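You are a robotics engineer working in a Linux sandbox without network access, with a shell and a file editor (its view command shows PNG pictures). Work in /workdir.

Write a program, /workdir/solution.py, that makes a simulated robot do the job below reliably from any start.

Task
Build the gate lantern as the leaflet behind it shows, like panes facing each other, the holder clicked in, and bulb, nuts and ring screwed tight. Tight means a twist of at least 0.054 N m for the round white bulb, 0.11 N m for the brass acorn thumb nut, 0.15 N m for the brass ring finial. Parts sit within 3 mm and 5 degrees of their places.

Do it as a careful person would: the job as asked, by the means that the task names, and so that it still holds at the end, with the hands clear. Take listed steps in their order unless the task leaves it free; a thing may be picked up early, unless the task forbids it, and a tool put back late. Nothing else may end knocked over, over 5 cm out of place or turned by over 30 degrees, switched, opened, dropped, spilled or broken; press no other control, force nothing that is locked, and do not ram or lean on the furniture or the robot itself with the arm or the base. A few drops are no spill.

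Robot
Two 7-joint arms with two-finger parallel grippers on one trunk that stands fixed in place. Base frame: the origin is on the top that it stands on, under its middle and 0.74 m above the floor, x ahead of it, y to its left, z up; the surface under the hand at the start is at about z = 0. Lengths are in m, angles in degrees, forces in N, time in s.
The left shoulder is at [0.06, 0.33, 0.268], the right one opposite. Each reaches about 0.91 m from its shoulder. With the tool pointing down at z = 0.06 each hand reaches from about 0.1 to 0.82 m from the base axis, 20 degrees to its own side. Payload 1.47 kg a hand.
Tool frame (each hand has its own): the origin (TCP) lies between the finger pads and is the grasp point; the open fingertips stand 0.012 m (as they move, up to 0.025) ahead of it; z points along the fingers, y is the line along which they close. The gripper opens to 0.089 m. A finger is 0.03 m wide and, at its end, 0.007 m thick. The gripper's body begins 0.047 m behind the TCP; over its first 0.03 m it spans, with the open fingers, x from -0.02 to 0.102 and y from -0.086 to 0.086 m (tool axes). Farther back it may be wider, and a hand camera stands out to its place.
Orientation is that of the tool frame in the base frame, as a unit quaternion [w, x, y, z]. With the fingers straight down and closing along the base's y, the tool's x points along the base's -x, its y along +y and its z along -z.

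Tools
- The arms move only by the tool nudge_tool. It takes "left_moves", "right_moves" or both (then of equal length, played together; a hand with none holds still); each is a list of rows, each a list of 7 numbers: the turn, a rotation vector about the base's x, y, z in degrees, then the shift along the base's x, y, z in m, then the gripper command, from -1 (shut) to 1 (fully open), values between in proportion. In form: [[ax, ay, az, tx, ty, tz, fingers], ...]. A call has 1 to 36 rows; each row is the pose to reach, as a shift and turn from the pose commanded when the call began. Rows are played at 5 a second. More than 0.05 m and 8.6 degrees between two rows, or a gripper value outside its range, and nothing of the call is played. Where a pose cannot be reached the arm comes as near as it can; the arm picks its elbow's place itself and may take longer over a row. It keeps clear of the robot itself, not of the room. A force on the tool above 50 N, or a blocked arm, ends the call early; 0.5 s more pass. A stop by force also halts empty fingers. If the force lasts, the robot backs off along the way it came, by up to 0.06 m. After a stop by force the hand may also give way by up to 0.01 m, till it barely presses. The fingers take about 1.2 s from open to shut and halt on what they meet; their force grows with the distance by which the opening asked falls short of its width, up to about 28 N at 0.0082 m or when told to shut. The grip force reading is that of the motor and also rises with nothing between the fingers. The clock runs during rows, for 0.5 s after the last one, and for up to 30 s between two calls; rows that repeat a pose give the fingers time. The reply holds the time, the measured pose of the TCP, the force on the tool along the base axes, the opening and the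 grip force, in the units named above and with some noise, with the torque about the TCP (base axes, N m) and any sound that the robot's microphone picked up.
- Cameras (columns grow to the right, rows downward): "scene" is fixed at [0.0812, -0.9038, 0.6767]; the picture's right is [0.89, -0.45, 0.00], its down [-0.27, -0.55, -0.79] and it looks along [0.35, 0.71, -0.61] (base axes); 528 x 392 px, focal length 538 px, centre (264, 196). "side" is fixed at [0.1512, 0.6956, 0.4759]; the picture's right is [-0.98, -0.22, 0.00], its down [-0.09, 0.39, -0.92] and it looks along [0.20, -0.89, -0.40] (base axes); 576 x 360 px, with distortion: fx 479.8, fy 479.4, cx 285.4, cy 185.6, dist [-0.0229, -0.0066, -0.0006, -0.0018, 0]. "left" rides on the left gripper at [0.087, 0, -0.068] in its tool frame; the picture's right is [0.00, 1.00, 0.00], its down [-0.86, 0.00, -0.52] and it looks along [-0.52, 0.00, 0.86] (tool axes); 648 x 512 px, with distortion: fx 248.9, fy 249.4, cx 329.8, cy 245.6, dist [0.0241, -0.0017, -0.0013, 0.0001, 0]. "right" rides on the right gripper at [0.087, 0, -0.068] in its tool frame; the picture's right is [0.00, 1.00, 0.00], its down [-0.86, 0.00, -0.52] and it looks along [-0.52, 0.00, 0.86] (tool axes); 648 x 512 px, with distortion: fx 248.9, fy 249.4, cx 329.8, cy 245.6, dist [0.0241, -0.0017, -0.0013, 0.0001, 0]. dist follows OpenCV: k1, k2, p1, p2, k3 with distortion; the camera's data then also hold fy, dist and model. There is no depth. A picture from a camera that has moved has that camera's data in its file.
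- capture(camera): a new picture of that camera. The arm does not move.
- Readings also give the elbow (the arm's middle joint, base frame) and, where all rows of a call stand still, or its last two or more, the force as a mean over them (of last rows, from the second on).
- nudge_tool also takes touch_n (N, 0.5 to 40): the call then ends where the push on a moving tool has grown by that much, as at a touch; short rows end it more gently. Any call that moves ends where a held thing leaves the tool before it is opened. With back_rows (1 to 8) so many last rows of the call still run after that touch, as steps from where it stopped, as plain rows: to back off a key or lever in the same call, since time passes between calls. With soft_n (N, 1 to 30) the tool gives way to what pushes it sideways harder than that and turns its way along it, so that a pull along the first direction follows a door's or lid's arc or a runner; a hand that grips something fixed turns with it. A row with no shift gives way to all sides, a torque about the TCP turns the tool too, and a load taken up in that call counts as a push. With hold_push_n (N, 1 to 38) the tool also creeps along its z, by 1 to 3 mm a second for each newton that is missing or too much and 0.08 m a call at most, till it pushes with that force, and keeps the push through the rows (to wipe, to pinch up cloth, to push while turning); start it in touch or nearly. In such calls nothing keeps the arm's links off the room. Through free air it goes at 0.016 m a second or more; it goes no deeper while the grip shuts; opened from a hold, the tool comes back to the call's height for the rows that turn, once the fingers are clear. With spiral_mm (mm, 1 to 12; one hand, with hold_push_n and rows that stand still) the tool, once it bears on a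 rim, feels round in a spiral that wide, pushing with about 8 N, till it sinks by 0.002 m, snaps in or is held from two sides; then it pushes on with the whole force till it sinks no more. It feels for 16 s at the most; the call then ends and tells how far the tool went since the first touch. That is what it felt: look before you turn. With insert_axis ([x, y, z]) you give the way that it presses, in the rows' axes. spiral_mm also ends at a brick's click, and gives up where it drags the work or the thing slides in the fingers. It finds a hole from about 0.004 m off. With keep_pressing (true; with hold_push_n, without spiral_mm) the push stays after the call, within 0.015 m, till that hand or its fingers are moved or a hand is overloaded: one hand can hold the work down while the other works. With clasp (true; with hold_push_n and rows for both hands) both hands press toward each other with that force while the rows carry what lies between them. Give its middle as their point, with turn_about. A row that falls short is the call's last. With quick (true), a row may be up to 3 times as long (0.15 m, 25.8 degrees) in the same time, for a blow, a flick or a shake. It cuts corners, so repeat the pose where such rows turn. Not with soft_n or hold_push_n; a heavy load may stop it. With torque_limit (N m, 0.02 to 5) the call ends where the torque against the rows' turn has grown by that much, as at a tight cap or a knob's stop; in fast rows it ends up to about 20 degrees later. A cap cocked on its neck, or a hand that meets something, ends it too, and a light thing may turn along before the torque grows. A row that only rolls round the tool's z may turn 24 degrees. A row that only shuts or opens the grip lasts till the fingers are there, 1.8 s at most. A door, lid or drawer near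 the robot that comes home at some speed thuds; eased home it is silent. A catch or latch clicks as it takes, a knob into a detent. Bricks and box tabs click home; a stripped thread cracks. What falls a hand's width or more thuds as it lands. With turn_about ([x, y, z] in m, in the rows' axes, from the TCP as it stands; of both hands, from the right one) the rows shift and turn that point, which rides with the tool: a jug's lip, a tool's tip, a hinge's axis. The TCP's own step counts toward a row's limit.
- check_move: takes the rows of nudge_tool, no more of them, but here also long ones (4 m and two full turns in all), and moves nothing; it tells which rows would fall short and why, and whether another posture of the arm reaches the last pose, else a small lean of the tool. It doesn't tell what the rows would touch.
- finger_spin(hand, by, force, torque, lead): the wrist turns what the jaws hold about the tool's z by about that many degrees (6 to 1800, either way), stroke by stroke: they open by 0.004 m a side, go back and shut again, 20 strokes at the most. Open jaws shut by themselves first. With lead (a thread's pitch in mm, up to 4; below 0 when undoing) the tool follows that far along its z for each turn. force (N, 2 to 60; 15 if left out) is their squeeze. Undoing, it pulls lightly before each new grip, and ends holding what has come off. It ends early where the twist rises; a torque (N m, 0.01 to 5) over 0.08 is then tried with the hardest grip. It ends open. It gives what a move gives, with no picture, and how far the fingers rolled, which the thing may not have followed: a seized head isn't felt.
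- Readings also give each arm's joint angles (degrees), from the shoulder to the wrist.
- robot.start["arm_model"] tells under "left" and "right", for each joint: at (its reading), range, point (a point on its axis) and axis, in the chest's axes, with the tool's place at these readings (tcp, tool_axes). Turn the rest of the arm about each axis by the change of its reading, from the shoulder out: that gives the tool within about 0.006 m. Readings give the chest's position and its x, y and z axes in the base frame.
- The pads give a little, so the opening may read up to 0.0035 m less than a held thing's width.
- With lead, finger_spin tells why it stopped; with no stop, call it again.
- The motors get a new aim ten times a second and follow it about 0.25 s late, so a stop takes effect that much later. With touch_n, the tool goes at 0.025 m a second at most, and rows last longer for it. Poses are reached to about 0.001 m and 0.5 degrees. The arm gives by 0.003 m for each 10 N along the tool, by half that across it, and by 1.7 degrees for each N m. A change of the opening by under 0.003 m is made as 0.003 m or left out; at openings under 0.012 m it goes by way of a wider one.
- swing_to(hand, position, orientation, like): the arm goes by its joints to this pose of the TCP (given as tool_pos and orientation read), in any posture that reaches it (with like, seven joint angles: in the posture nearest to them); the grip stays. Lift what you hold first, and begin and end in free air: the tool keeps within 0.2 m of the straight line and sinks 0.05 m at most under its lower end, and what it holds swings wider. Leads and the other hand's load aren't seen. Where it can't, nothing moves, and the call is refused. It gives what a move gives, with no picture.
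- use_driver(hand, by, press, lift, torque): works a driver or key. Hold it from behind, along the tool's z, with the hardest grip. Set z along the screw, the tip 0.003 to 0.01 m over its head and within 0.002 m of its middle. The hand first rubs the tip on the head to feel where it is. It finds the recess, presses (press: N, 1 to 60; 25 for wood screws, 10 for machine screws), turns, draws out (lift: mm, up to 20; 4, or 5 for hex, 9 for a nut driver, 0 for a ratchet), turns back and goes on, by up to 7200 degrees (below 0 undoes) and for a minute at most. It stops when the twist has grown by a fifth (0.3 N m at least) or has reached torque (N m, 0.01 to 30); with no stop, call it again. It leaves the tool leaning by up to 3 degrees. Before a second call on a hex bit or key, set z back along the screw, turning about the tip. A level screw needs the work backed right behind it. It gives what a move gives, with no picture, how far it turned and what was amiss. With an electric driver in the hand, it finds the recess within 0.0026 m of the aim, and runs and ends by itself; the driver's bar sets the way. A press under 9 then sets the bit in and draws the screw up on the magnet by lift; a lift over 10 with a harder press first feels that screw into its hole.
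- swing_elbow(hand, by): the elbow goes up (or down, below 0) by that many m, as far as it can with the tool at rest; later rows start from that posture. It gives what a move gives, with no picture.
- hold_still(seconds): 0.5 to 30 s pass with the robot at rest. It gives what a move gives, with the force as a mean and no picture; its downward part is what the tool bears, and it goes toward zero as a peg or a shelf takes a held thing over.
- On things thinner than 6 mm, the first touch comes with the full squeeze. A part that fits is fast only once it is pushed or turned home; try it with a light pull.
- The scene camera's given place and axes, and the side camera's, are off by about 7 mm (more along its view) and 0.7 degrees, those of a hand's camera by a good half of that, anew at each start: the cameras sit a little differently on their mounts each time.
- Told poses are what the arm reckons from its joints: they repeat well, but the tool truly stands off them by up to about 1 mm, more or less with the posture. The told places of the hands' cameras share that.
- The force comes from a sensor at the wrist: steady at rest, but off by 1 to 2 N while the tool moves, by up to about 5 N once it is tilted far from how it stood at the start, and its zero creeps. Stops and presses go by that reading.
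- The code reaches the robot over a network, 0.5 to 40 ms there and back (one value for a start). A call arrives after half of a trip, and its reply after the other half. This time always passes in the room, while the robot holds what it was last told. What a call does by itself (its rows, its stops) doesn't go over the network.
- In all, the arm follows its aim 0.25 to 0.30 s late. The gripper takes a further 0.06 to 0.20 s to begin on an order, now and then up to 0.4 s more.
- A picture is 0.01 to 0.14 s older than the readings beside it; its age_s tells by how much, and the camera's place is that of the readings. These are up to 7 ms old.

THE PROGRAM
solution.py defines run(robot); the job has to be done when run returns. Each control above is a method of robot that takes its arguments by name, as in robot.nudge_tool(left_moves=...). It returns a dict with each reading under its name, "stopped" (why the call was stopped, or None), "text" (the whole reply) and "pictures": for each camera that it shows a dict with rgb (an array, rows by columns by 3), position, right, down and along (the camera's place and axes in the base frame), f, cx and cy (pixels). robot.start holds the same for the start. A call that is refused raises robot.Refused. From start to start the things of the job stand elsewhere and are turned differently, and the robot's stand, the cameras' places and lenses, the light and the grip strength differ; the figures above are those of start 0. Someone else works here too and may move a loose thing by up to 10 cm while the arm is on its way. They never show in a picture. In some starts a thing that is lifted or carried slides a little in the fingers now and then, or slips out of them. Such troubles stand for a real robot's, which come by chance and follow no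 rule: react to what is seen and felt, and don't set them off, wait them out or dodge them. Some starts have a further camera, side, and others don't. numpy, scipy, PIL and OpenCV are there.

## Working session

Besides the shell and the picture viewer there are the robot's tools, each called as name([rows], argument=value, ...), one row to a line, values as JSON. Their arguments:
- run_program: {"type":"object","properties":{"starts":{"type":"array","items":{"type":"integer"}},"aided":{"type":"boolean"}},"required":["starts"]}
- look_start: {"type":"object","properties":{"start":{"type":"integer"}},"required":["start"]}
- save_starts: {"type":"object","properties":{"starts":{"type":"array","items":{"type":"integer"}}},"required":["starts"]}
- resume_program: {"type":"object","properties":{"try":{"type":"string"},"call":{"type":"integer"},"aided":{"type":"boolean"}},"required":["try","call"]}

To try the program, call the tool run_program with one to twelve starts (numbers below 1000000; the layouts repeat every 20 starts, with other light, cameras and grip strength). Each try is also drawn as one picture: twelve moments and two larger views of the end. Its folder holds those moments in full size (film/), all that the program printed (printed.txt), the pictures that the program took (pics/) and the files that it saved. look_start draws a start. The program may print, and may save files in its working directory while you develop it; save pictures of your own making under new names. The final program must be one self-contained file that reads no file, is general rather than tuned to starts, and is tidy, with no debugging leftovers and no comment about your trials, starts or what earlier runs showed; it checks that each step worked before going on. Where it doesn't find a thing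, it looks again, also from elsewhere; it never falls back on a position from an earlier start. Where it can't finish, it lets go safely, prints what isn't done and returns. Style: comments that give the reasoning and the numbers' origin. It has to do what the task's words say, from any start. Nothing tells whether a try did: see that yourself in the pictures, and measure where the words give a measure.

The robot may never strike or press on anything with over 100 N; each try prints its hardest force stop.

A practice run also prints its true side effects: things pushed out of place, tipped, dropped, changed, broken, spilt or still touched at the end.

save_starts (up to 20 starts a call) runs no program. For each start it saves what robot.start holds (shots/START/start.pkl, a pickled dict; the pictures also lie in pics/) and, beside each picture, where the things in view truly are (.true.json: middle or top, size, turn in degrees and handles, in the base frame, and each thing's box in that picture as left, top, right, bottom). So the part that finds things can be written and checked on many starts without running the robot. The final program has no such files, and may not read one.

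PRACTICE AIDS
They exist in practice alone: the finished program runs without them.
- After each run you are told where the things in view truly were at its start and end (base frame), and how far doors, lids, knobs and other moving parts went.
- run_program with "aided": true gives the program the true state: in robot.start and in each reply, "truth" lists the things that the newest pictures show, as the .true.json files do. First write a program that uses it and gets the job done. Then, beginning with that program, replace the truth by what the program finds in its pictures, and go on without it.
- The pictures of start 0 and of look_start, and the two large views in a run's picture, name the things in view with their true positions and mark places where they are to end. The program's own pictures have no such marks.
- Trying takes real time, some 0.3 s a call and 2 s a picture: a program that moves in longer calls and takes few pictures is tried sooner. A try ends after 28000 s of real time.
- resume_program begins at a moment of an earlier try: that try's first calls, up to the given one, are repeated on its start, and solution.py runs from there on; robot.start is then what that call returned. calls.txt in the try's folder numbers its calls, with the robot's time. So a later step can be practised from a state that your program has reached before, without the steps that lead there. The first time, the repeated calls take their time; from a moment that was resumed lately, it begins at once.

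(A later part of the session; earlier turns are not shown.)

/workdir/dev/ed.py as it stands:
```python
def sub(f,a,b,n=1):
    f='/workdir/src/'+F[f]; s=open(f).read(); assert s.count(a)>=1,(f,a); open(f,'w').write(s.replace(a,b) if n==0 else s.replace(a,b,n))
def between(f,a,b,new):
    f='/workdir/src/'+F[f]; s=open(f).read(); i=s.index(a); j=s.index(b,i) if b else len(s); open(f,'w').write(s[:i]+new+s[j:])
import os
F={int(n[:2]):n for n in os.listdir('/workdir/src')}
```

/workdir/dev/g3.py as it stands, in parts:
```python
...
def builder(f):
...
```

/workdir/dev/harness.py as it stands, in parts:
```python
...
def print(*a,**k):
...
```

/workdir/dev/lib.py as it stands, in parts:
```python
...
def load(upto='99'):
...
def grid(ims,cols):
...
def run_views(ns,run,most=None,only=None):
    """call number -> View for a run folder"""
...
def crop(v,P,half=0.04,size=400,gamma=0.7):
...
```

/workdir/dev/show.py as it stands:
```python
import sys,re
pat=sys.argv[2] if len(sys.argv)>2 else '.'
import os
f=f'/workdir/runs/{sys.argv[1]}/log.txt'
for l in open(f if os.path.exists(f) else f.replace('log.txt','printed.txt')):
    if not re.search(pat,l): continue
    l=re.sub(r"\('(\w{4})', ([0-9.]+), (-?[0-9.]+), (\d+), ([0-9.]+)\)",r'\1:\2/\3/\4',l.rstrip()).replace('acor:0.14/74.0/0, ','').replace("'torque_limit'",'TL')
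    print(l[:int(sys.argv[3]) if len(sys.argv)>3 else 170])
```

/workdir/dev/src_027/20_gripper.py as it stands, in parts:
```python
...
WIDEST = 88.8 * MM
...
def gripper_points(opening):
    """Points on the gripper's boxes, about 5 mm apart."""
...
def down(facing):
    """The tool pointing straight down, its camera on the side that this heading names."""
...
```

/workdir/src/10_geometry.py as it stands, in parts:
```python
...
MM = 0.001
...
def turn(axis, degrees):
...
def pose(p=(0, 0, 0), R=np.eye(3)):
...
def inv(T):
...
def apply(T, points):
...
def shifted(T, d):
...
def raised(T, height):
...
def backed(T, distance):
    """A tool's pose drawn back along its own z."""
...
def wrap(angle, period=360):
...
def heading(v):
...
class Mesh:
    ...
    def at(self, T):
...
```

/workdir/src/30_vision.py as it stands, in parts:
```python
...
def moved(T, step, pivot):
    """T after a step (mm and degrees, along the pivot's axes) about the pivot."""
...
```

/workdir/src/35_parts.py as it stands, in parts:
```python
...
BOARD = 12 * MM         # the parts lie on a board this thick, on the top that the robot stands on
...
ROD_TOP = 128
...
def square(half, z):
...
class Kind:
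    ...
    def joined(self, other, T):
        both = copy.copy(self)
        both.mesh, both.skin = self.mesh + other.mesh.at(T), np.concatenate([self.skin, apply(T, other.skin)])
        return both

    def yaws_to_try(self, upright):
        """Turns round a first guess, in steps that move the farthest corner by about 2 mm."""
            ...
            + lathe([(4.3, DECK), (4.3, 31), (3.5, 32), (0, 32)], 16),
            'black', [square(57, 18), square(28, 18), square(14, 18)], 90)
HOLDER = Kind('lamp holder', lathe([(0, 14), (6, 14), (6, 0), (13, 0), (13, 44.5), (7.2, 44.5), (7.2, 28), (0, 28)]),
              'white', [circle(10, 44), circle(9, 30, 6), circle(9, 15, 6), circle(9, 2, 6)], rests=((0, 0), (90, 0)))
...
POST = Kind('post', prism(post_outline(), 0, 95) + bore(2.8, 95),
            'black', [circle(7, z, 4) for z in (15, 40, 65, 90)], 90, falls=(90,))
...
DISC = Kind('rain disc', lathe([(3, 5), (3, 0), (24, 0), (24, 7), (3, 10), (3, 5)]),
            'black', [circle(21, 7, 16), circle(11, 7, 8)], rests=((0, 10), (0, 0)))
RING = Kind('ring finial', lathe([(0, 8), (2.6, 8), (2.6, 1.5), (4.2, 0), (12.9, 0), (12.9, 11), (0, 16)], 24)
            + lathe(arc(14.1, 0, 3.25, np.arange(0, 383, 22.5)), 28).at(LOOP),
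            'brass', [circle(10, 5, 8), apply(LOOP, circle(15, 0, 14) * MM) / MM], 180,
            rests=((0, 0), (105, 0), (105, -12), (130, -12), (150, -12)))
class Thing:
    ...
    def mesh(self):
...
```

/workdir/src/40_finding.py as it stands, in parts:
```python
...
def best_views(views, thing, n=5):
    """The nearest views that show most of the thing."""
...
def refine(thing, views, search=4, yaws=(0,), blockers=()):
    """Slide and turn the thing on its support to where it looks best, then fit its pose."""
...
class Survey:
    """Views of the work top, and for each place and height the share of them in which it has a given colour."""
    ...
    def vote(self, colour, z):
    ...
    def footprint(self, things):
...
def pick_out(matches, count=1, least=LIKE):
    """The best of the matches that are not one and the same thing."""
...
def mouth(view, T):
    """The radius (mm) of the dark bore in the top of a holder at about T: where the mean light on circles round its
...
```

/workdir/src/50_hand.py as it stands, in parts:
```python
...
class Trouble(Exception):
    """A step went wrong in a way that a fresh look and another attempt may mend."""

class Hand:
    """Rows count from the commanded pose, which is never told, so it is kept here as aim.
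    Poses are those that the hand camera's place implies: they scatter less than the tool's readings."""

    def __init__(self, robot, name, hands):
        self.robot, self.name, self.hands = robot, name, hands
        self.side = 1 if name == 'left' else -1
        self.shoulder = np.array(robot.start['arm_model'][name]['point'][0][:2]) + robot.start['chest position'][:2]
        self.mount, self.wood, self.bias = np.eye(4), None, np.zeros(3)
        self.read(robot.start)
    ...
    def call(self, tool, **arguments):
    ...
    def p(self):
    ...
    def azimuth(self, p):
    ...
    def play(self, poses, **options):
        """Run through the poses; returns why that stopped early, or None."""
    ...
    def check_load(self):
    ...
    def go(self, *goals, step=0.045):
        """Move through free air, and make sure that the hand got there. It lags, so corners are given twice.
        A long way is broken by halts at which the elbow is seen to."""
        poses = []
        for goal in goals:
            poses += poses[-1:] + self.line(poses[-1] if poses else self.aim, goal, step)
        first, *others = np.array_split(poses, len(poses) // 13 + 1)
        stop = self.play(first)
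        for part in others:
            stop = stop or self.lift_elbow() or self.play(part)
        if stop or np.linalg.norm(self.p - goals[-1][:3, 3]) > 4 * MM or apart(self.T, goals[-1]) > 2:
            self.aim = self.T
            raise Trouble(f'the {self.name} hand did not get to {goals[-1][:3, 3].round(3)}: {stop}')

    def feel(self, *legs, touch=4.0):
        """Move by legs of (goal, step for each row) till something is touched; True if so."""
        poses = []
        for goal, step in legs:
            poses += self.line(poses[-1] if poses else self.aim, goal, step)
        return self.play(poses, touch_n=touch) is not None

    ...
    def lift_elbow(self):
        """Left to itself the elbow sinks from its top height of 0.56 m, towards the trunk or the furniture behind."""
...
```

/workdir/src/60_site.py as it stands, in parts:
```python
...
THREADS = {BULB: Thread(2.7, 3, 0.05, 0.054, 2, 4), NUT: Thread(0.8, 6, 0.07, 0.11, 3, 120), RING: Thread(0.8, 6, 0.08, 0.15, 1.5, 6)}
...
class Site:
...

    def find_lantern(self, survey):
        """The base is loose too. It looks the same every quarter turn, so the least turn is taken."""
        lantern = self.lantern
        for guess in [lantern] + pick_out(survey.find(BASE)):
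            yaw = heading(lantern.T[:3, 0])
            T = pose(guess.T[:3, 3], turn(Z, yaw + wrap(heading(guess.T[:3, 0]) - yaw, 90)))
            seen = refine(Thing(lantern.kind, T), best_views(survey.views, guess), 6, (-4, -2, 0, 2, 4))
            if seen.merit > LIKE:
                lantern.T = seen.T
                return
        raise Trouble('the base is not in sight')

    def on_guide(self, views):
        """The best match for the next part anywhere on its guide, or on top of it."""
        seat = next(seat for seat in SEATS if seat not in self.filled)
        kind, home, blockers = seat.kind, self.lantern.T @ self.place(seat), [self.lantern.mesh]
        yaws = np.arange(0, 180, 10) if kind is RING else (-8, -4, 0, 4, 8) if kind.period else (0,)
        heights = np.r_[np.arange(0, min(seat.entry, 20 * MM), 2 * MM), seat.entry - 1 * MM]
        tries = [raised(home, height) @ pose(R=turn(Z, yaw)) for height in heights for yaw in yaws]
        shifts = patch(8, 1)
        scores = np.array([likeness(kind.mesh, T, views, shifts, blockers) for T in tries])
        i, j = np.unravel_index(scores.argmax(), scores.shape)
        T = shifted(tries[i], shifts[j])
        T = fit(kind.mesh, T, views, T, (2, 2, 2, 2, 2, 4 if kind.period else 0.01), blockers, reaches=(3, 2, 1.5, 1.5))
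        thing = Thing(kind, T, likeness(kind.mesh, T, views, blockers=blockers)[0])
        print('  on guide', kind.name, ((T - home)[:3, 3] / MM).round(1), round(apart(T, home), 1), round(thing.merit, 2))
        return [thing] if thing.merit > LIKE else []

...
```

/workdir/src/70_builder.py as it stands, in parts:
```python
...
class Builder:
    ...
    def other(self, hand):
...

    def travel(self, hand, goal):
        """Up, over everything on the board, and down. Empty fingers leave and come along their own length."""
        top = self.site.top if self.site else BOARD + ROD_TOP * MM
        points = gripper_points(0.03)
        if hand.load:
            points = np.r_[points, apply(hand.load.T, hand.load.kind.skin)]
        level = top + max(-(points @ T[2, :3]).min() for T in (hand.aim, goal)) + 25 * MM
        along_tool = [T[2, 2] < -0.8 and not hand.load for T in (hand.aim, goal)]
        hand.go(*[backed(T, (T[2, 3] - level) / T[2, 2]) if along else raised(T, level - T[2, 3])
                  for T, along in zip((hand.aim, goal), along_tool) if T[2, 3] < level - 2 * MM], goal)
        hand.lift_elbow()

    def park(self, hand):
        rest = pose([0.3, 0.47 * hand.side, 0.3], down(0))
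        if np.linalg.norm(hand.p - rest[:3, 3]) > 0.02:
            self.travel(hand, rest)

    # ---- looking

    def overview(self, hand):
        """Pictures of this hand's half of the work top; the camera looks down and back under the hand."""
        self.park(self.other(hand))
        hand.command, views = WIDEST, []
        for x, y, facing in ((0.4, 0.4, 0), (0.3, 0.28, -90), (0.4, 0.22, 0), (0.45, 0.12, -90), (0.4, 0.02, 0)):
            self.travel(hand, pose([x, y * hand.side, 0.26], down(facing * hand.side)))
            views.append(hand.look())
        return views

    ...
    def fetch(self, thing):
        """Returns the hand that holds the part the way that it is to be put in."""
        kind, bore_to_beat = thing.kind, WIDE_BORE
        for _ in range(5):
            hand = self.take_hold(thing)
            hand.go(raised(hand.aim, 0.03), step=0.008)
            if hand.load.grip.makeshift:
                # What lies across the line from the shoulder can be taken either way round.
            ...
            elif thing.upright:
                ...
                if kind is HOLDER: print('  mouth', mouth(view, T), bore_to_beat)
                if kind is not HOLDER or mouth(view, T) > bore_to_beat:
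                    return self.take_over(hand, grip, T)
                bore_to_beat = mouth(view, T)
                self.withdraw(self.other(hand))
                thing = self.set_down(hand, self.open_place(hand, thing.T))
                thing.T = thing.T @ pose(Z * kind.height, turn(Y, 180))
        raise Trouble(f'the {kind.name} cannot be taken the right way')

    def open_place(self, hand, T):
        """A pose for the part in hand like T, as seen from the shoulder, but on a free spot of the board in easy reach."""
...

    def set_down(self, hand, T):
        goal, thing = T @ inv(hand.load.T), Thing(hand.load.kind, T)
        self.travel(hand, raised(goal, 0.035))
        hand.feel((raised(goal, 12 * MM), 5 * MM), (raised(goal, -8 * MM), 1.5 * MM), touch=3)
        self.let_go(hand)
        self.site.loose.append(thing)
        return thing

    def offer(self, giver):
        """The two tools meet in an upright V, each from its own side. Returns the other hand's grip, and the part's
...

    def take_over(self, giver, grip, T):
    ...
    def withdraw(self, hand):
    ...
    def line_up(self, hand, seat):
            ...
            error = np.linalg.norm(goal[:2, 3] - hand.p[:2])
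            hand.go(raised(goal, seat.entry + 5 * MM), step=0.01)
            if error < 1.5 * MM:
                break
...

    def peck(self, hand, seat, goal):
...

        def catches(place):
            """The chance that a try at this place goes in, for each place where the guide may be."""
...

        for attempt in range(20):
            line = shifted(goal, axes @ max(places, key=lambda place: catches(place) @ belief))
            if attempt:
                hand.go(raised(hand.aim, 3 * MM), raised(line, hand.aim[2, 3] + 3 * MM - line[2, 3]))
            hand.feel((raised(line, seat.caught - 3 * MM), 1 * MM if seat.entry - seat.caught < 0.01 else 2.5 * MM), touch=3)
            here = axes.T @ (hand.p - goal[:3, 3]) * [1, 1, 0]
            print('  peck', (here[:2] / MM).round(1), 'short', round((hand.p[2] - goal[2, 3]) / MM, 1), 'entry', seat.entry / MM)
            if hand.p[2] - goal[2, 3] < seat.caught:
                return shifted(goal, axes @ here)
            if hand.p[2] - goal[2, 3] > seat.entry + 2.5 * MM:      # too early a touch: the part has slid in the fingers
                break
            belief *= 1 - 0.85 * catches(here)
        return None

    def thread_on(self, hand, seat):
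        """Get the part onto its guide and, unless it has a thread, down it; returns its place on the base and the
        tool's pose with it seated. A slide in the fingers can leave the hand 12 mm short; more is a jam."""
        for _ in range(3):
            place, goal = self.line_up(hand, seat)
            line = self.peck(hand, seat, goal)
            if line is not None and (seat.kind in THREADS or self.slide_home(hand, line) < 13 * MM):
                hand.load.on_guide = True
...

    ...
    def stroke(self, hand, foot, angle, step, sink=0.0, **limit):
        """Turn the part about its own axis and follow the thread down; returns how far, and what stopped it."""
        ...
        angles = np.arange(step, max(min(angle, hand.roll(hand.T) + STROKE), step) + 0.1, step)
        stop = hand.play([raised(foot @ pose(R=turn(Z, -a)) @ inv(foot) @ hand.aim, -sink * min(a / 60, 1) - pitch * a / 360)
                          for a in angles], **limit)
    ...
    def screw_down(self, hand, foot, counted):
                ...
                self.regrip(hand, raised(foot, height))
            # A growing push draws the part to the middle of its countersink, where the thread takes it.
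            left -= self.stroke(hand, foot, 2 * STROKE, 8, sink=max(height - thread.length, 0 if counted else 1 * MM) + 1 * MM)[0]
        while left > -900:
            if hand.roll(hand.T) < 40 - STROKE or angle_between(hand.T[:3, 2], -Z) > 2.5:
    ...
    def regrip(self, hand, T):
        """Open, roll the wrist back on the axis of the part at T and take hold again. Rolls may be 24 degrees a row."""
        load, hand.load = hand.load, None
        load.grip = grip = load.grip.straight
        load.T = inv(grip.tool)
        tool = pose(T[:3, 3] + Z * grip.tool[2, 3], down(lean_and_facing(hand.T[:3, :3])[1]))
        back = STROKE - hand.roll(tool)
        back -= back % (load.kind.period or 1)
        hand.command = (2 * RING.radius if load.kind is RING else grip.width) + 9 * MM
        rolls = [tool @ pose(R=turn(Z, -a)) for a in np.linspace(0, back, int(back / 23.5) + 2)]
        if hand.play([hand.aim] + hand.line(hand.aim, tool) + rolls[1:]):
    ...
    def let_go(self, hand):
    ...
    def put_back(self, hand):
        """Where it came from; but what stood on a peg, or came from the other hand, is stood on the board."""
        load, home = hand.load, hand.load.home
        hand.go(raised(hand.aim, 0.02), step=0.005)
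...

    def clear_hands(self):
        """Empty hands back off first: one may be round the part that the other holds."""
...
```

```bash
cd /workdir && cp -r src dev/src_037 && cd dev && cat > /tmp/e.py <<'EOF'
from ed import *
# 1 parking by the joints
sub(50,'''class Hand:
''','''EASY = (-25, -40, 0, 139, 0, 81, -28)      # joint angles of either arm at rest: elbow up, all far from their ends


class Hand:
''')
between(50,"        first, *others = np.array_split","        if stop or np.linalg.norm(self.p - goals",'''        for k, part in enumerate(np.array_split(poses, len(poses) // 13 + 1)):
            if k:
                self.lift_elbow()
            stop = self.play(part)
            if stop:
                break
''')
sub(50,'''    def feel(self, *legs''','''    def unwind(self, T):
        """Go to a pose by the joints, into the easy posture. On the way the tool may dip by 50 mm."""
        x, y, z, w = Rotation.from_matrix(T[:3, :3]).as_quat().tolist()
        self.call('swing_to', hand=self.name, position=T[:3, 3].tolist(), orientation=[w, x, y, z], like=list(EASY))
        self.aim = self.T
        self.check_load()

    def feel(self, *legs''')
between(70,"    def travel(self","    # ---- looking",'''    def level(self, hand, *poses):
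        """The tool's height at which the hand and its load, turned as in these poses, pass over everything."""
        top = self.site.top if self.site else BOARD + ROD_TOP * MM
        points = gripper_points(0.03)
        if hand.load:
            points = np.r_[points, apply(hand.load.T, hand.load.kind.skin)]
        return top + max(-(points @ T[2, :3]).min() for T in poses) + 25 * MM

    def above(self, hand, T, level):
        """The pose at that height over T. Empty fingers leave and come along their own length."""
        rise = max(level - T[2, 3], 0)
        return backed(T, -rise / T[2, 2]) if T[2, 2] < -0.8 and not hand.load else raised(T, rise)

    def travel(self, hand, goal):
        """Up, over everything on the board, and down."""
        level = self.level(hand, hand.aim, goal)
        hand.go(*[self.above(hand, T, level) for T in (hand.aim, goal) if T[2, 3] < level - 2 * MM], goal)
        hand.lift_elbow()

    def park(self, hand):
        rest, level = pose([0.3, 0.47 * hand.side, 0.34], down(0)), self.level(hand, hand.aim) + 0.05
        if np.linalg.norm(hand.p - rest[:3, 3]) > 0.02:
            if hand.p[2] < level:
                hand.go(self.above(hand, hand.aim, level))
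            try:
                hand.unwind(rest)
            except Trouble:
                self.travel(hand, rest)

''')
sub(70,'''        self.park(self.other(hand))
        hand.command, views = WIDEST, []
''','''        for each in self.hands:
            self.park(each)
        hand.command, views = WIDEST, []
''')
# 5 set down
between(70,"    def set_down(self","        self.let_go(hand)\n        self.site.loose.append",'''    def set_down(self, hand, T):
        """Down till the part rests on something, be that sooner than expected."""
        goal, thing = T @ inv(hand.load.T), Thing(hand.load.kind, T)
        self.travel(hand, self.above(hand, goal, self.level(hand, goal)))
        if not hand.feel((raised(goal, 15 * MM), 20 * MM), touch=6):
            hand.feel((raised(goal, -8 * MM), 1.5 * MM), touch=3)
''')
sub(70,'''                if kind is not HOLDER or mouth(view, T) > bore_to_beat:
                    return self.take_over(hand, grip, T)
                bore_to_beat = mouth(view, T)
                self.withdraw(self.other(hand))
                thing = self.set_down(hand, self.open_place(hand, thing.T))
                thing.T = thing.T @ pose(Z * kind.height, turn(Y, 180))
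''','''                if kind is HOLDER and mouth(view, T) <= bore_to_beat:
                    bore_to_beat = mouth(view, T)
                    self.withdraw(self.other(hand))
                    thing = self.set_down(hand, self.open_place(hand, thing.T))
                    thing.T = thing.T @ pose(Z * kind.height, turn(Y, 180))
                    continue
                hand = self.take_over(hand, grip, T)
                if kind is not RING:
                    return hand
                # The finial can slide along the pads as it is passed on, and its short thread leaves no room
                # for doubt about its height. Taken anew from the board, it is where it is thought to be.
                thing = self.stand_up(hand)
''')
sub(70,'''    def offer(self, giver):''','''    def stand_up(self, hand):
        """Stand the part in hand on a free spot, the tool straight down with its wrist in mid range."""
        yaw = heading((down(hand.azimuth(hand.p)) @ hand.load.T[:3, :3])[:, 0])
        return self.set_down(hand, self.open_place(hand, pose(hand.p, turn(Z, yaw))))

    def offer(self, giver):''')
between(70,"        load, home = hand.load, hand.load.home","    def clear_hands",'''        load = hand.load
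        hand.go(raised(hand.aim, 0.02), step=0.005)
        if load.home is None or load.kind in (POST, DISC) and load.stood:
            self.stand_up(hand)
        else:
            self.set_down(hand, load.home)

''')
# 6 approach by feel
sub(70,'''            hand.go(raised(goal, seat.entry + 5 * MM), step=0.01)
''','''            hand.go(raised(goal, seat.entry + clear))
''')
between(70,"        for attempt in range(20):\n            line = shifted","    def thread_on",'''        for attempt in range(20):
            line = shifted(goal, axes @ max(places, key=lambda place: catches(place) @ belief))
            if attempt:
                hand.go(raised(line, hand.aim[2, 3] - line[2, 3]))
            legs = [] if attempt else [(raised(line, seat.entry + 4 * MM), 2.5 * MM)]
            hand.feel(*legs, (raised(line, seat.caught - 3 * MM), 1 * MM if seat.entry - seat.caught < 0.01 else 2.5 * MM), touch=3)
            here, short = axes.T @ (hand.p - goal[:3, 3]) * [1, 1, 0], hand.p[2] - goal[2, 3]
            print('  peck', (here[:2] / MM).round(1), 'short', round(short / MM, 1), 'entry', seat.entry / MM)
            if short < seat.caught:
                return shifted(goal, axes @ here)
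            # A thread may take hold at a mere touch; a little turn back frees it.
            foot = pose((hand.aim @ hand.load.T)[:3, 3])
            back = foot @ pose(R=turn(Z, 8 * (seat.kind in THREADS))) @ inv(foot) @ hand.aim
            hand.go(back, raised(back, 3 * MM))
            if short > seat.entry + 2.5 * MM:       # too early a touch: the part has slid in the fingers
                hand.load.T = shifted(hand.load.T, hand.T[2, :3] * (seat.entry - short))
                break
            belief *= 1 - 0.85 * catches(here)
        return None

''')
# 4 coaxing
sub(70,"-sink * min(a / 60, 1) - pitch * a / 360)","-sink * a / angles[-1] - pitch * a / 360)")
between(70,"            # A growing push draws","        while left > -900",'''            # Turns under a light push draw the part to the middle of its countersink, where the thread takes it.
            # A hard push at once would tip it between the pads.
            for _ in np.arange(0, max(height - thread.length, 0 if counted else 1 * MM) + 0.8 * MM, 1.2 * MM):
                left -= self.stroke(hand, foot, 40, 8, sink=1.2 * MM)[0]
''')
# 3 lantern search
sub(35,'''        both.mesh, both.skin = self.mesh + other.mesh.at(T), np.concatenate([self.skin, apply(T, other.skin)])
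''','''        both.mesh, both.skin = self.mesh + other.mesh.at(T), np.concatenate([self.skin, apply(T, other.skin)])
        if other.colour == self.colour:
            both.spots = np.concatenate([self.spots, apply(T, other.spots)])
''')
between(60,"    def find_lantern","    def on_guide",'''    def find_lantern(self, survey):
        """The base is loose too. Its colour shows where it is and its turn but for quarter turns; the least is taken."""
        kind, yaw = self.lantern.kind, heading(self.lantern.T[:3, 0])
        guesses = [self.lantern, *survey.guesses(kind, kind.rests, survey.footprint([]), 2)]
        poses = [pose(guess.T[:3, 3], turn(Z, yaw + wrap(heading(guess.T[:3, 0]) - yaw, 90))) for guess in guesses]
        seen = pick_out(refine(Thing(kind, T), best_views(survey.views, Thing(kind, T), 3), 8, range(-8, 9, 2)) for T in poses)
        if not seen:
            raise Trouble('the base is not in sight')
        self.lantern = seen[0]

''')
EOF
python /tmp/e.py && cd .. && python dev/show.py 037_start63 "Trouble|capture|STATE|stroke" 150 | tail -120 | head -60
```

```text
Traceback (most recent call last):
  File "/tmp/e.py", line 1, in <module>
    from ed import *
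ModuleNotFoundError: No module named 'ed'
```

```bash
cd /workdir/dev && PYTHONPATH=. python /tmp/e.py && cd .. && python dev/show.py 037_start63 "Trouble|capture|STATE|stroke" 150 | grep -n -A70 "STATE 15_465" | head -64
```

```text
144:STATE 15_465 at call 465
145-   [468] capture right
146-   [477] capture right
147-   [479] capture right
148-  stroke 280 8 {} 3.7 [0.  0.1 0.5] [-0.05  0.    0.02] False
149-Trouble: the fingers did not close on the nut.
150-   [491] capture right
151-   [493] capture right
152-   [495] capture right
153-   [497] capture right
154-   [499] capture right
155-   [502] capture left
156-   [505] capture left
157-   [507] capture left
158-   [509] capture left
159-   [511] capture left
160-Trouble: the base is not in sight.
161-   [517] capture right
162-   [519] capture right
163-   [521] capture right
164-   [523] capture right
165-   [525] capture right
166-   [529] capture left
167-   [532] capture left
168-   [534] capture left
169-   [536] capture left
170-   [538] capture left
171-Trouble: the base is not in sight.
172-   [544] capture right
173-   [546] capture right
174-   [548] capture right
175-   [550] capture right
176-   [552] capture right
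177-   [555] capture left
178-   [558] capture left
179-   [560] capture left
180-   [562] capture left
181-   [564] capture left
182-Trouble: the base is not in sight.
183-   [570] capture right
184-   [572] capture right
185-   [574] capture right
186-   [576] capture right
187-   [578] capture right
188-   [581] capture left
189-   [584] capture left
190-   [586] capture left
191-   [588] capture left
192-   [590] capture left
193-Trouble: the base is not in sight.
194-   [596] capture right
195-   [598] capture right
196-   [600] capture right
197-   [602] capture right
198-   [604] capture right
199-   [607] capture left
200-   [610] capture left
201-   [612] capture left
202-   [614] capture left
203-   [616] capture left
204-Trouble: the base is not in sight.
205-   [622] capture right
206-   [624] capture right
207-   [626] capture right
```

```bash
cd /workdir/dev && cat > l1.py <<'EOF'
"""find_lantern offline on every look_again of the given runs, with the prior put off"""
from g3 import *
import re,os
def episodes(pattern):
    for f in sorted(glob.glob('/workdir/runs/'+pattern)):
        if not os.path.exists(f+'/log.txt'): continue
        state=None; caps=None; seen=set()
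        for l in open(f+'/log.txt'):
            m=re.match(r'STATE (\S+)',l)
            if m: state=m[1]
            if l.startswith('Trouble:'): caps=[]; why=l.strip()
            m=re.search(r'\[(\d+)\] capture',l)
            if m and caps is not None:
                caps.append(int(m[1]))
                if len(caps)==10 and state and state.split('_')[0] not in seen:
                    seen.add(state.split('_')[0]); yield f,state,caps,why
if __name__=='__main__':
  rng=np.random.default_rng(0)
  for f,state,caps,why in episodes(sys.argv[1]):
    run=f.split('/')[-1]
    V=list(run_views(ns,run,only=set(caps[:10])).values()); out=[]
    for k in range(3):
        b=builder(f'{f}/state_{state}.pkl'); s=b.site; T0=s.lantern.T.copy()
        if k: s.lantern.T=moved(T0,np.r_[rng.uniform(-70,70,2),0,0,0,rng.uniform(-25,25)],T0)
        t0=time.process_time()
        try: s.find_lantern(Survey(V)); out.append((((s.lantern.T-T0)[:2,3]/MM).round(1).tolist(),round(wrap(heading(s.lantern.T[:3,0])-heading(T0[:3,0])),1),round(float(s.lantern.merit),2)))
        except Trouble as t: out.append('LOST')
    print(run,state,out,round(time.process_time()-t0,1),flush=True)
EOF
(timeout 560 python l1.py '037_*' > /tmp/a.txt 2>&1 &  timeout 560 python l1.py '032_*' > /tmp/b.txt 2>&1; wait); cat /tmp/a.txt /tmp/b.txt
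```

```text
037_start49 5_152 [([-0.8, 0.4], 0.3, 0.63), ([-0.6, 0.4], 0.3, 0.63), ([-0.6, 0.4], 0.3, 0.63)] 2.8
037_start49 10_302 [([-0.4, 0.5], 0.0, 0.66), ([-0.4, 0.5], 0.1, 0.66), ([-0.4, 0.5], 0.1, 0.66)] 3.6
037_start55 0_42 [([0.1, -0.4], 0.4, 0.71), ([0.1, -0.4], 0.4, 0.71), ([0.1, -0.4], 0.4, 0.71)] 1.4
037_start56 4_173 [([-1.0, 0.3], 0.1, 0.66), ([-1.1, 0.3], 0.1, 0.66), ([-1.1, 0.3], 0.1, 0.66)] 2.4
037_start60 4_138 [([-0.8, -2.5], 0.4, 0.7), ([-0.8, -2.5], 0.4, 0.7), ([-0.8, -2.5], 0.4, 0.7)] 2.4
037_start60 8_289 [([0.0, -2.3], 0.7, 0.59), ([0.3, -2.3], 0.9, 0.58), ([0.3, -2.3], 0.9, 0.58)] 3.9
037_start63 6_173 [([-1.9, 0.4], 0.4, 0.65), ([-1.9, 0.4], 0.4, 0.65), ([-1.9, 0.4], 0.4, 0.65)] 3.0
037_start63 15_465 [([-10.6, 1.2], -11.9, 0.68), ([-10.6, 1.2], -11.9, 0.68), ([-10.6, 1.2], -11.9, 0.68)] 4.0
037_start72 1_85 [([-0.2, 0.3], 0.1, 0.77), 'LOST', 'LOST'] 1.7
032_start42 14_339 [([0.0, -0.1], -0.7, 0.69), ([0.0, -0.1], -0.7, 0.69), ([0.0, -0.1], -0.7, 0.69)] 3.9
032_start44 1_65 [([0.7, -1.2], 0.2, 0.75), 'LOST', 'LOST'] 1.7
032_start45 11_235 [([0.8, -0.5], 0.1, 0.67), ([0.8, -0.5], 0.1, 0.67), ([0.8, -0.5], 0.1, 0.67)] 3.8
032_start52 10_238 [([-0.4, -0.8], -0.2, 0.62), ([-0.4, -0.8], -0.2, 0.62), ([-0.4, -0.8], -0.2, 0.62)] 3.6
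032_start52 18_538 [([-0.2, 1.0], -0.1, 0.68), ([-0.1, 1.1], -0.2, 0.67), ([-0.1, 1.1], -0.2, 0.67)] 5.3
032_start53 8_190 [([0.3, -1.1], -0.1, 0.62), ([0.6, -1.1], -0.2, 0.61), ([0.6, -1.1], -0.2, 0.61)] 4.2
032_start53 18_510 [([-0.1, 0.7], 0.1, 0.65), ([-0.2, 0.5], -0.1, 0.65), ([-0.2, 0.5], -0.1, 0.65)] 4.8
032_start57 12_280 [([-0.1, -0.3], -0.9, 0.63), ([-0.1, -0.3], -0.9, 0.63), ([-0.1, -0.3], -0.9, 0.63)] 3.7
032_start57 13_378 [([-1.1, -1.0], -0.2, 0.66), ([-1.2, -1.0], -0.3, 0.65), ([-1.2, -1.0], -0.3, 0.65)] 4.2
032_start58 13_298 [([0.7, -1.1], -0.9, 0.64), ([0.7, -1.1], -0.9, 0.64), ([0.7, -1.1], -0.9, 0.64)] 3.6
032_start58 15_427 [([0.3, -1.5], -0.3, 0.63), ([0.5, -1.6], -0.3, 0.62), ([0.5, -1.6], -0.3, 0.62)] 3.9
032_start59 0_40 [([-0.0, 0.2], 0.2, 0.74), ([-0.0, 0.2], 0.2, 0.74), ([-0.0, 0.2], 0.2, 0.74)] 1.6
032_start59 1_183 [([-0.6, 0.5], 0.2, 0.73), ([-0.4, 0.7], 0.2, 0.73), ([-0.4, 0.7], 0.2, 0.73)] 1.9
```

```bash
cd /workdir/dev && cat > /tmp/t.py <<'EOF'
from l1 import *
for f,state,caps,why in list(episodes('037_start72'))[:1]+list(episodes('032_start44'))[:1]:
    V=list(run_views(ns,f.split('/')[-1],only=set(caps[:10])).values()); print(len(V),caps,why)
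    b=builder(f'{f}/state_{state}.pkl'); s=b.site; S=Survey(V); k=s.lantern.kind
    print([(((g.T-s.lantern.T)[:2,3]/MM).round().tolist(),round(heading(g.T[:3,0])),round(float(g.merit),2)) for g in S.guesses(k,k.rests,S.footprint([]),8)],heading(s.lantern.T[:3,0]))
EOF
PYTHONPATH=. python /tmp/t.py
```

```text
Traceback (most recent call last):
  File "/tmp/t.py", line 1, in <module>
    from l1 import *
  File "/workdir/dev/l1.py", line 2, in <module>
    from g3 import *
  File "/workdir/dev/g3.py", line 1, in <module>
    from lib import *
  File "/workdir/dev/lib.py", line 2, in <module>
    import numpy as np, cv2
ModuleNotFoundError: No module named 'cv2'
```

```bash
cd /workdir/dev && PYTHONPATH=.:$PYTHONPATH python /tmp/t.py
```

```text
10 [95, 97, 99, 101, 103, 106, 108, 110, 112, 114, 117, 119, 121, 123, 128, 135, 137, 144, 146, 154, 156, 176, 178, 184, 191, 193, 199, 206, 209, 216, 223, 226, 233, 235, 242, 245, 252, 259, 261, 268, 277, 280, 287, 294, 297, 304, 311, 316, 323, 325, 332, 335, 343, 377, 380, 388, 422, 424, 434, 468, 471, 482, 516, 519, 525, 532, 535, 542, 551, 554, 562, 565, 576, 609, 611, 624] Trouble: the reflector is not where it was.
[([34.0, 2.0], 0, 0.58), ([34.0, -18.0], 0, 0.57), ([10.0, 6.0], 89, 0.55), ([6.0, 34.0], 0, 0.55), ([32.0, 34.0], 37, 0.53), ([10.0, -30.0], 7, 0.53), ([-8.0, 32.0], 89, 0.51), ([-22.0, 32.0], 0, 0.5)] -0.00826825051850697
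10 [73, 75, 77, 79, 81, 84, 86, 88, 90, 92, 95, 97, 99, 101, 104, 110, 112, 119, 121, 127, 147, 149, 155, 162, 164, 170, 177, 179, 185, 192, 194, 200, 207, 209, 215, 222, 224, 230, 239, 241, 247, 254, 256, 262, 269, 272, 278, 280, 287, 289, 295, 329, 331, 337, 339, 375, 377, 383, 417, 419, 425, 427, 463, 465, 471, 488, 531, 546, 548, 554, 561, 563, 569, 571, 581, 583, 626] Trouble: the reflector is not where it was.
[([33.0, 4.0], 89, 0.61), ([25.0, -18.0], 45, 0.59), ([35.0, -14.0], 89, 0.59), ([11.0, 2.0], 0, 0.59), ([11.0, 30.0], 0, 0.58), ([27.0, -30.0], 45, 0.58), ([9.0, -32.0], 41, 0.57), ([29.0, 28.0], 63, 0.57)] -0.15447792829518722
```

```bash
cd /workdir/dev && cat > /tmp/t.py <<'EOF'
from l1 import *
ims=[]
for f,state,caps,why in list(episodes('037_start72'))[:1]+list(episodes('032_start44'))[:1]:
    V=list(run_views(ns,f.split('/')[-1],only=set(caps[:10])).values())
    b=builder(f'{f}/state_{state}.pkl'); s=b.site; S=Survey(V); k=s.lantern.kind
    vs=best_views(V,s.lantern,2)
    for v in vs: ims.append(crop(v,s.lantern.T[:3,3],0.11,330,1)[0])
    c=((s.lantern.T[:2,3]-S.corner)/S.CELL).astype(int)
    m=S.vote('black',18*MM)[c[0]-55:c[0]+55,c[1]-55:c[1]+55]
    ims.append(cv2.cvtColor(cv2.resize((m[::-1,::-1]*255).astype(np.uint8),(330,330)),cv2.COLOR_GRAY2BGR))
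cv2.imwrite('../v/a.png',grid(ims,3))
EOF
PYTHONPATH=.:$PYTHONPATH python /tmp/t.py
```

```text
(no output)
```

View /workdir/v/a.png

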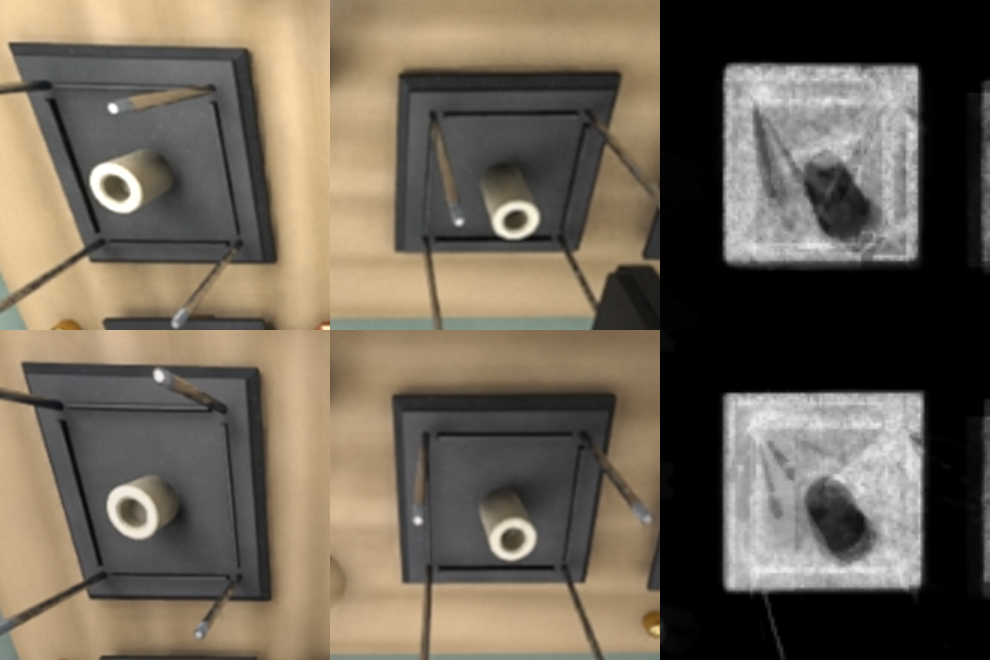

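```bash
cd /workdir/dev && cat > /tmp/e.py <<'EOF'
from ed import *
sub(35,"[square(57, 18), square(28, 18), square(14, 18)], 90)","[square(62, 9), square(56, 18), square(50, 18), square(28, 18)], 90)")
sub(60,"survey.footprint([]), 2)","survey.footprint([]), 3)")
EOF
PYTHONPATH=.:$PYTHONPATH python /tmp/e.py
cat > /tmp/t.py <<'EOF'
import pickle,numpy as np
T=pickle.load(open('tints.pkl','rb'))
ramp=lambda v,a,b: np.clip((v-a)/(b-a),0,1)
def tints(c,w):
    r,l,b=np.log(c/w+0.03).T; return r-l,l,b-l
def old(r,l,b): return ramp(b,0.05,0.13)*ramp(r+b,-0.05,0.02)*ramp(l,-0.1,0.25)
def new(r,l,b): return np.maximum(old(r,l,b),ramp(l,0.3,0.45)*ramp(b,0.02,0.08)*ramp(r,-0.28,-0.22))
from collections import defaultdict
D=defaultdict(lambda:defaultdict(list))
for run,hand,name,up,c,w,top in T:
    r,l,b=tints(c,w)
    for key,m in ((name+('' if up else ' lying')+' top',top),(name+('' if up else ' lying')+' side',~top)):
        if m.any(): D[key][run,hand].append(np.c_[old(r,l,b),new(r,l,b),r,l,b][m])
for key in sorted(D):
    A=np.array([np.concatenate(v).mean(0) for v in D[key].values()])
    print(f'{key:26s} n={len(A):3d} old min/med/max',np.percentile(A[:,0],[0,50,100]).round(2),'new',np.percentile(A[:,1],[0,50,100]).round(2),'light',np.percentile(A[:,3],[0,50,100]).round(2))
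print('wood green',np.percentile([t[5][1] for t in T],[0,10,50,90,100]),np.percentile([t[5][0] for t in T],[0,10,50,90,100]))
EOF
python /tmp/t.py
```

```text
amber pane side            n= 34 old min/med/max [0. 0. 0.] new [0.   0.   0.01] light [-0.36 -0.23 -0.05]
amber pane top             n= 34 old min/med/max [0.   0.01 0.3 ] new [0.   0.03 0.33] light [-0.12  0.27  0.41]
base side                  n= 66 old min/med/max [0.   0.   0.01] new [0.   0.   0.01] light [-0.84 -0.53 -0.32]
bulb lying side            n= 10 old min/med/max [0.73 0.91 0.97] new [0.87 0.91 0.97] light [0.41 0.5  0.58]
bulb side                  n= 56 old min/med/max [0.18 0.89 0.97] new [0.71 0.89 0.97] light [0.35 0.47 0.66]
lamp holder lying side     n= 24 old min/med/max [0.05 0.61 0.88] new [0.42 0.64 0.88] light [0.17 0.33 0.58]
lamp holder lying top      n= 24 old min/med/max [0.01 0.6  0.94] new [0.01 0.7  0.94] light [-0.33  0.34  0.64]
lamp holder side           n= 42 old min/med/max [0.   0.14 0.34] new [0.05 0.15 0.34] light [-0.28 -0.06  0.19]
lamp holder top            n= 42 old min/med/max [0.04 1.   1.  ] new [0.77 1.   1.  ] light [0.4  0.6  0.78]
mat side                   n= 66 old min/med/max [0.   0.   0.06] new [0.   0.   0.06] light [-0.1   0.09  0.33]
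nut side                   n= 66 old min/med/max [0.   0.   0.04] new [0.   0.01 0.07] light [-0.14 -0.05  0.17]
opal pane side             n= 40 old min/med/max [0.42 0.62 0.83] new [0.42 0.62 0.83] light [0.08 0.17 0.33]
opal pane top              n= 40 old min/med/max [0.86 1.   1.  ] new [0.87 1.   1.  ] light [0.36 0.62 0.69]
post side                  n= 66 old min/med/max [0.   0.   0.01] new [0.   0.   0.01] light [-1.64 -1.37 -1.15]
rain disc side             n=  8 old min/med/max [0. 0. 0.] new [0. 0. 0.] light [-0.69 -0.6  -0.49]
reflector top              n= 66 old min/med/max [0.08 0.47 0.73] new [0.08 0.51 0.73] light [-0.19  0.2   0.42]
ring finial lying side     n= 25 old min/med/max [0.   0.   0.06] new [0.   0.   0.09] light [-0.38 -0.13  0.27]
roof side                  n= 66 old min/med/max [0.   0.01 0.08] new [0.   0.01 0.08] light [-0.51 -0.41 -0.29]
top frame top              n= 66 old min/med/max [0.   0.   0.01] new [0.   0.   0.01] light [-0.79 -0.65 -0.51]
wood green [100.53284454 112.61533356 124.83624268 136.51036072 139.72859192] [119.76152039 130.0037384  144.98152161 159.35900879 165.28372192]
```

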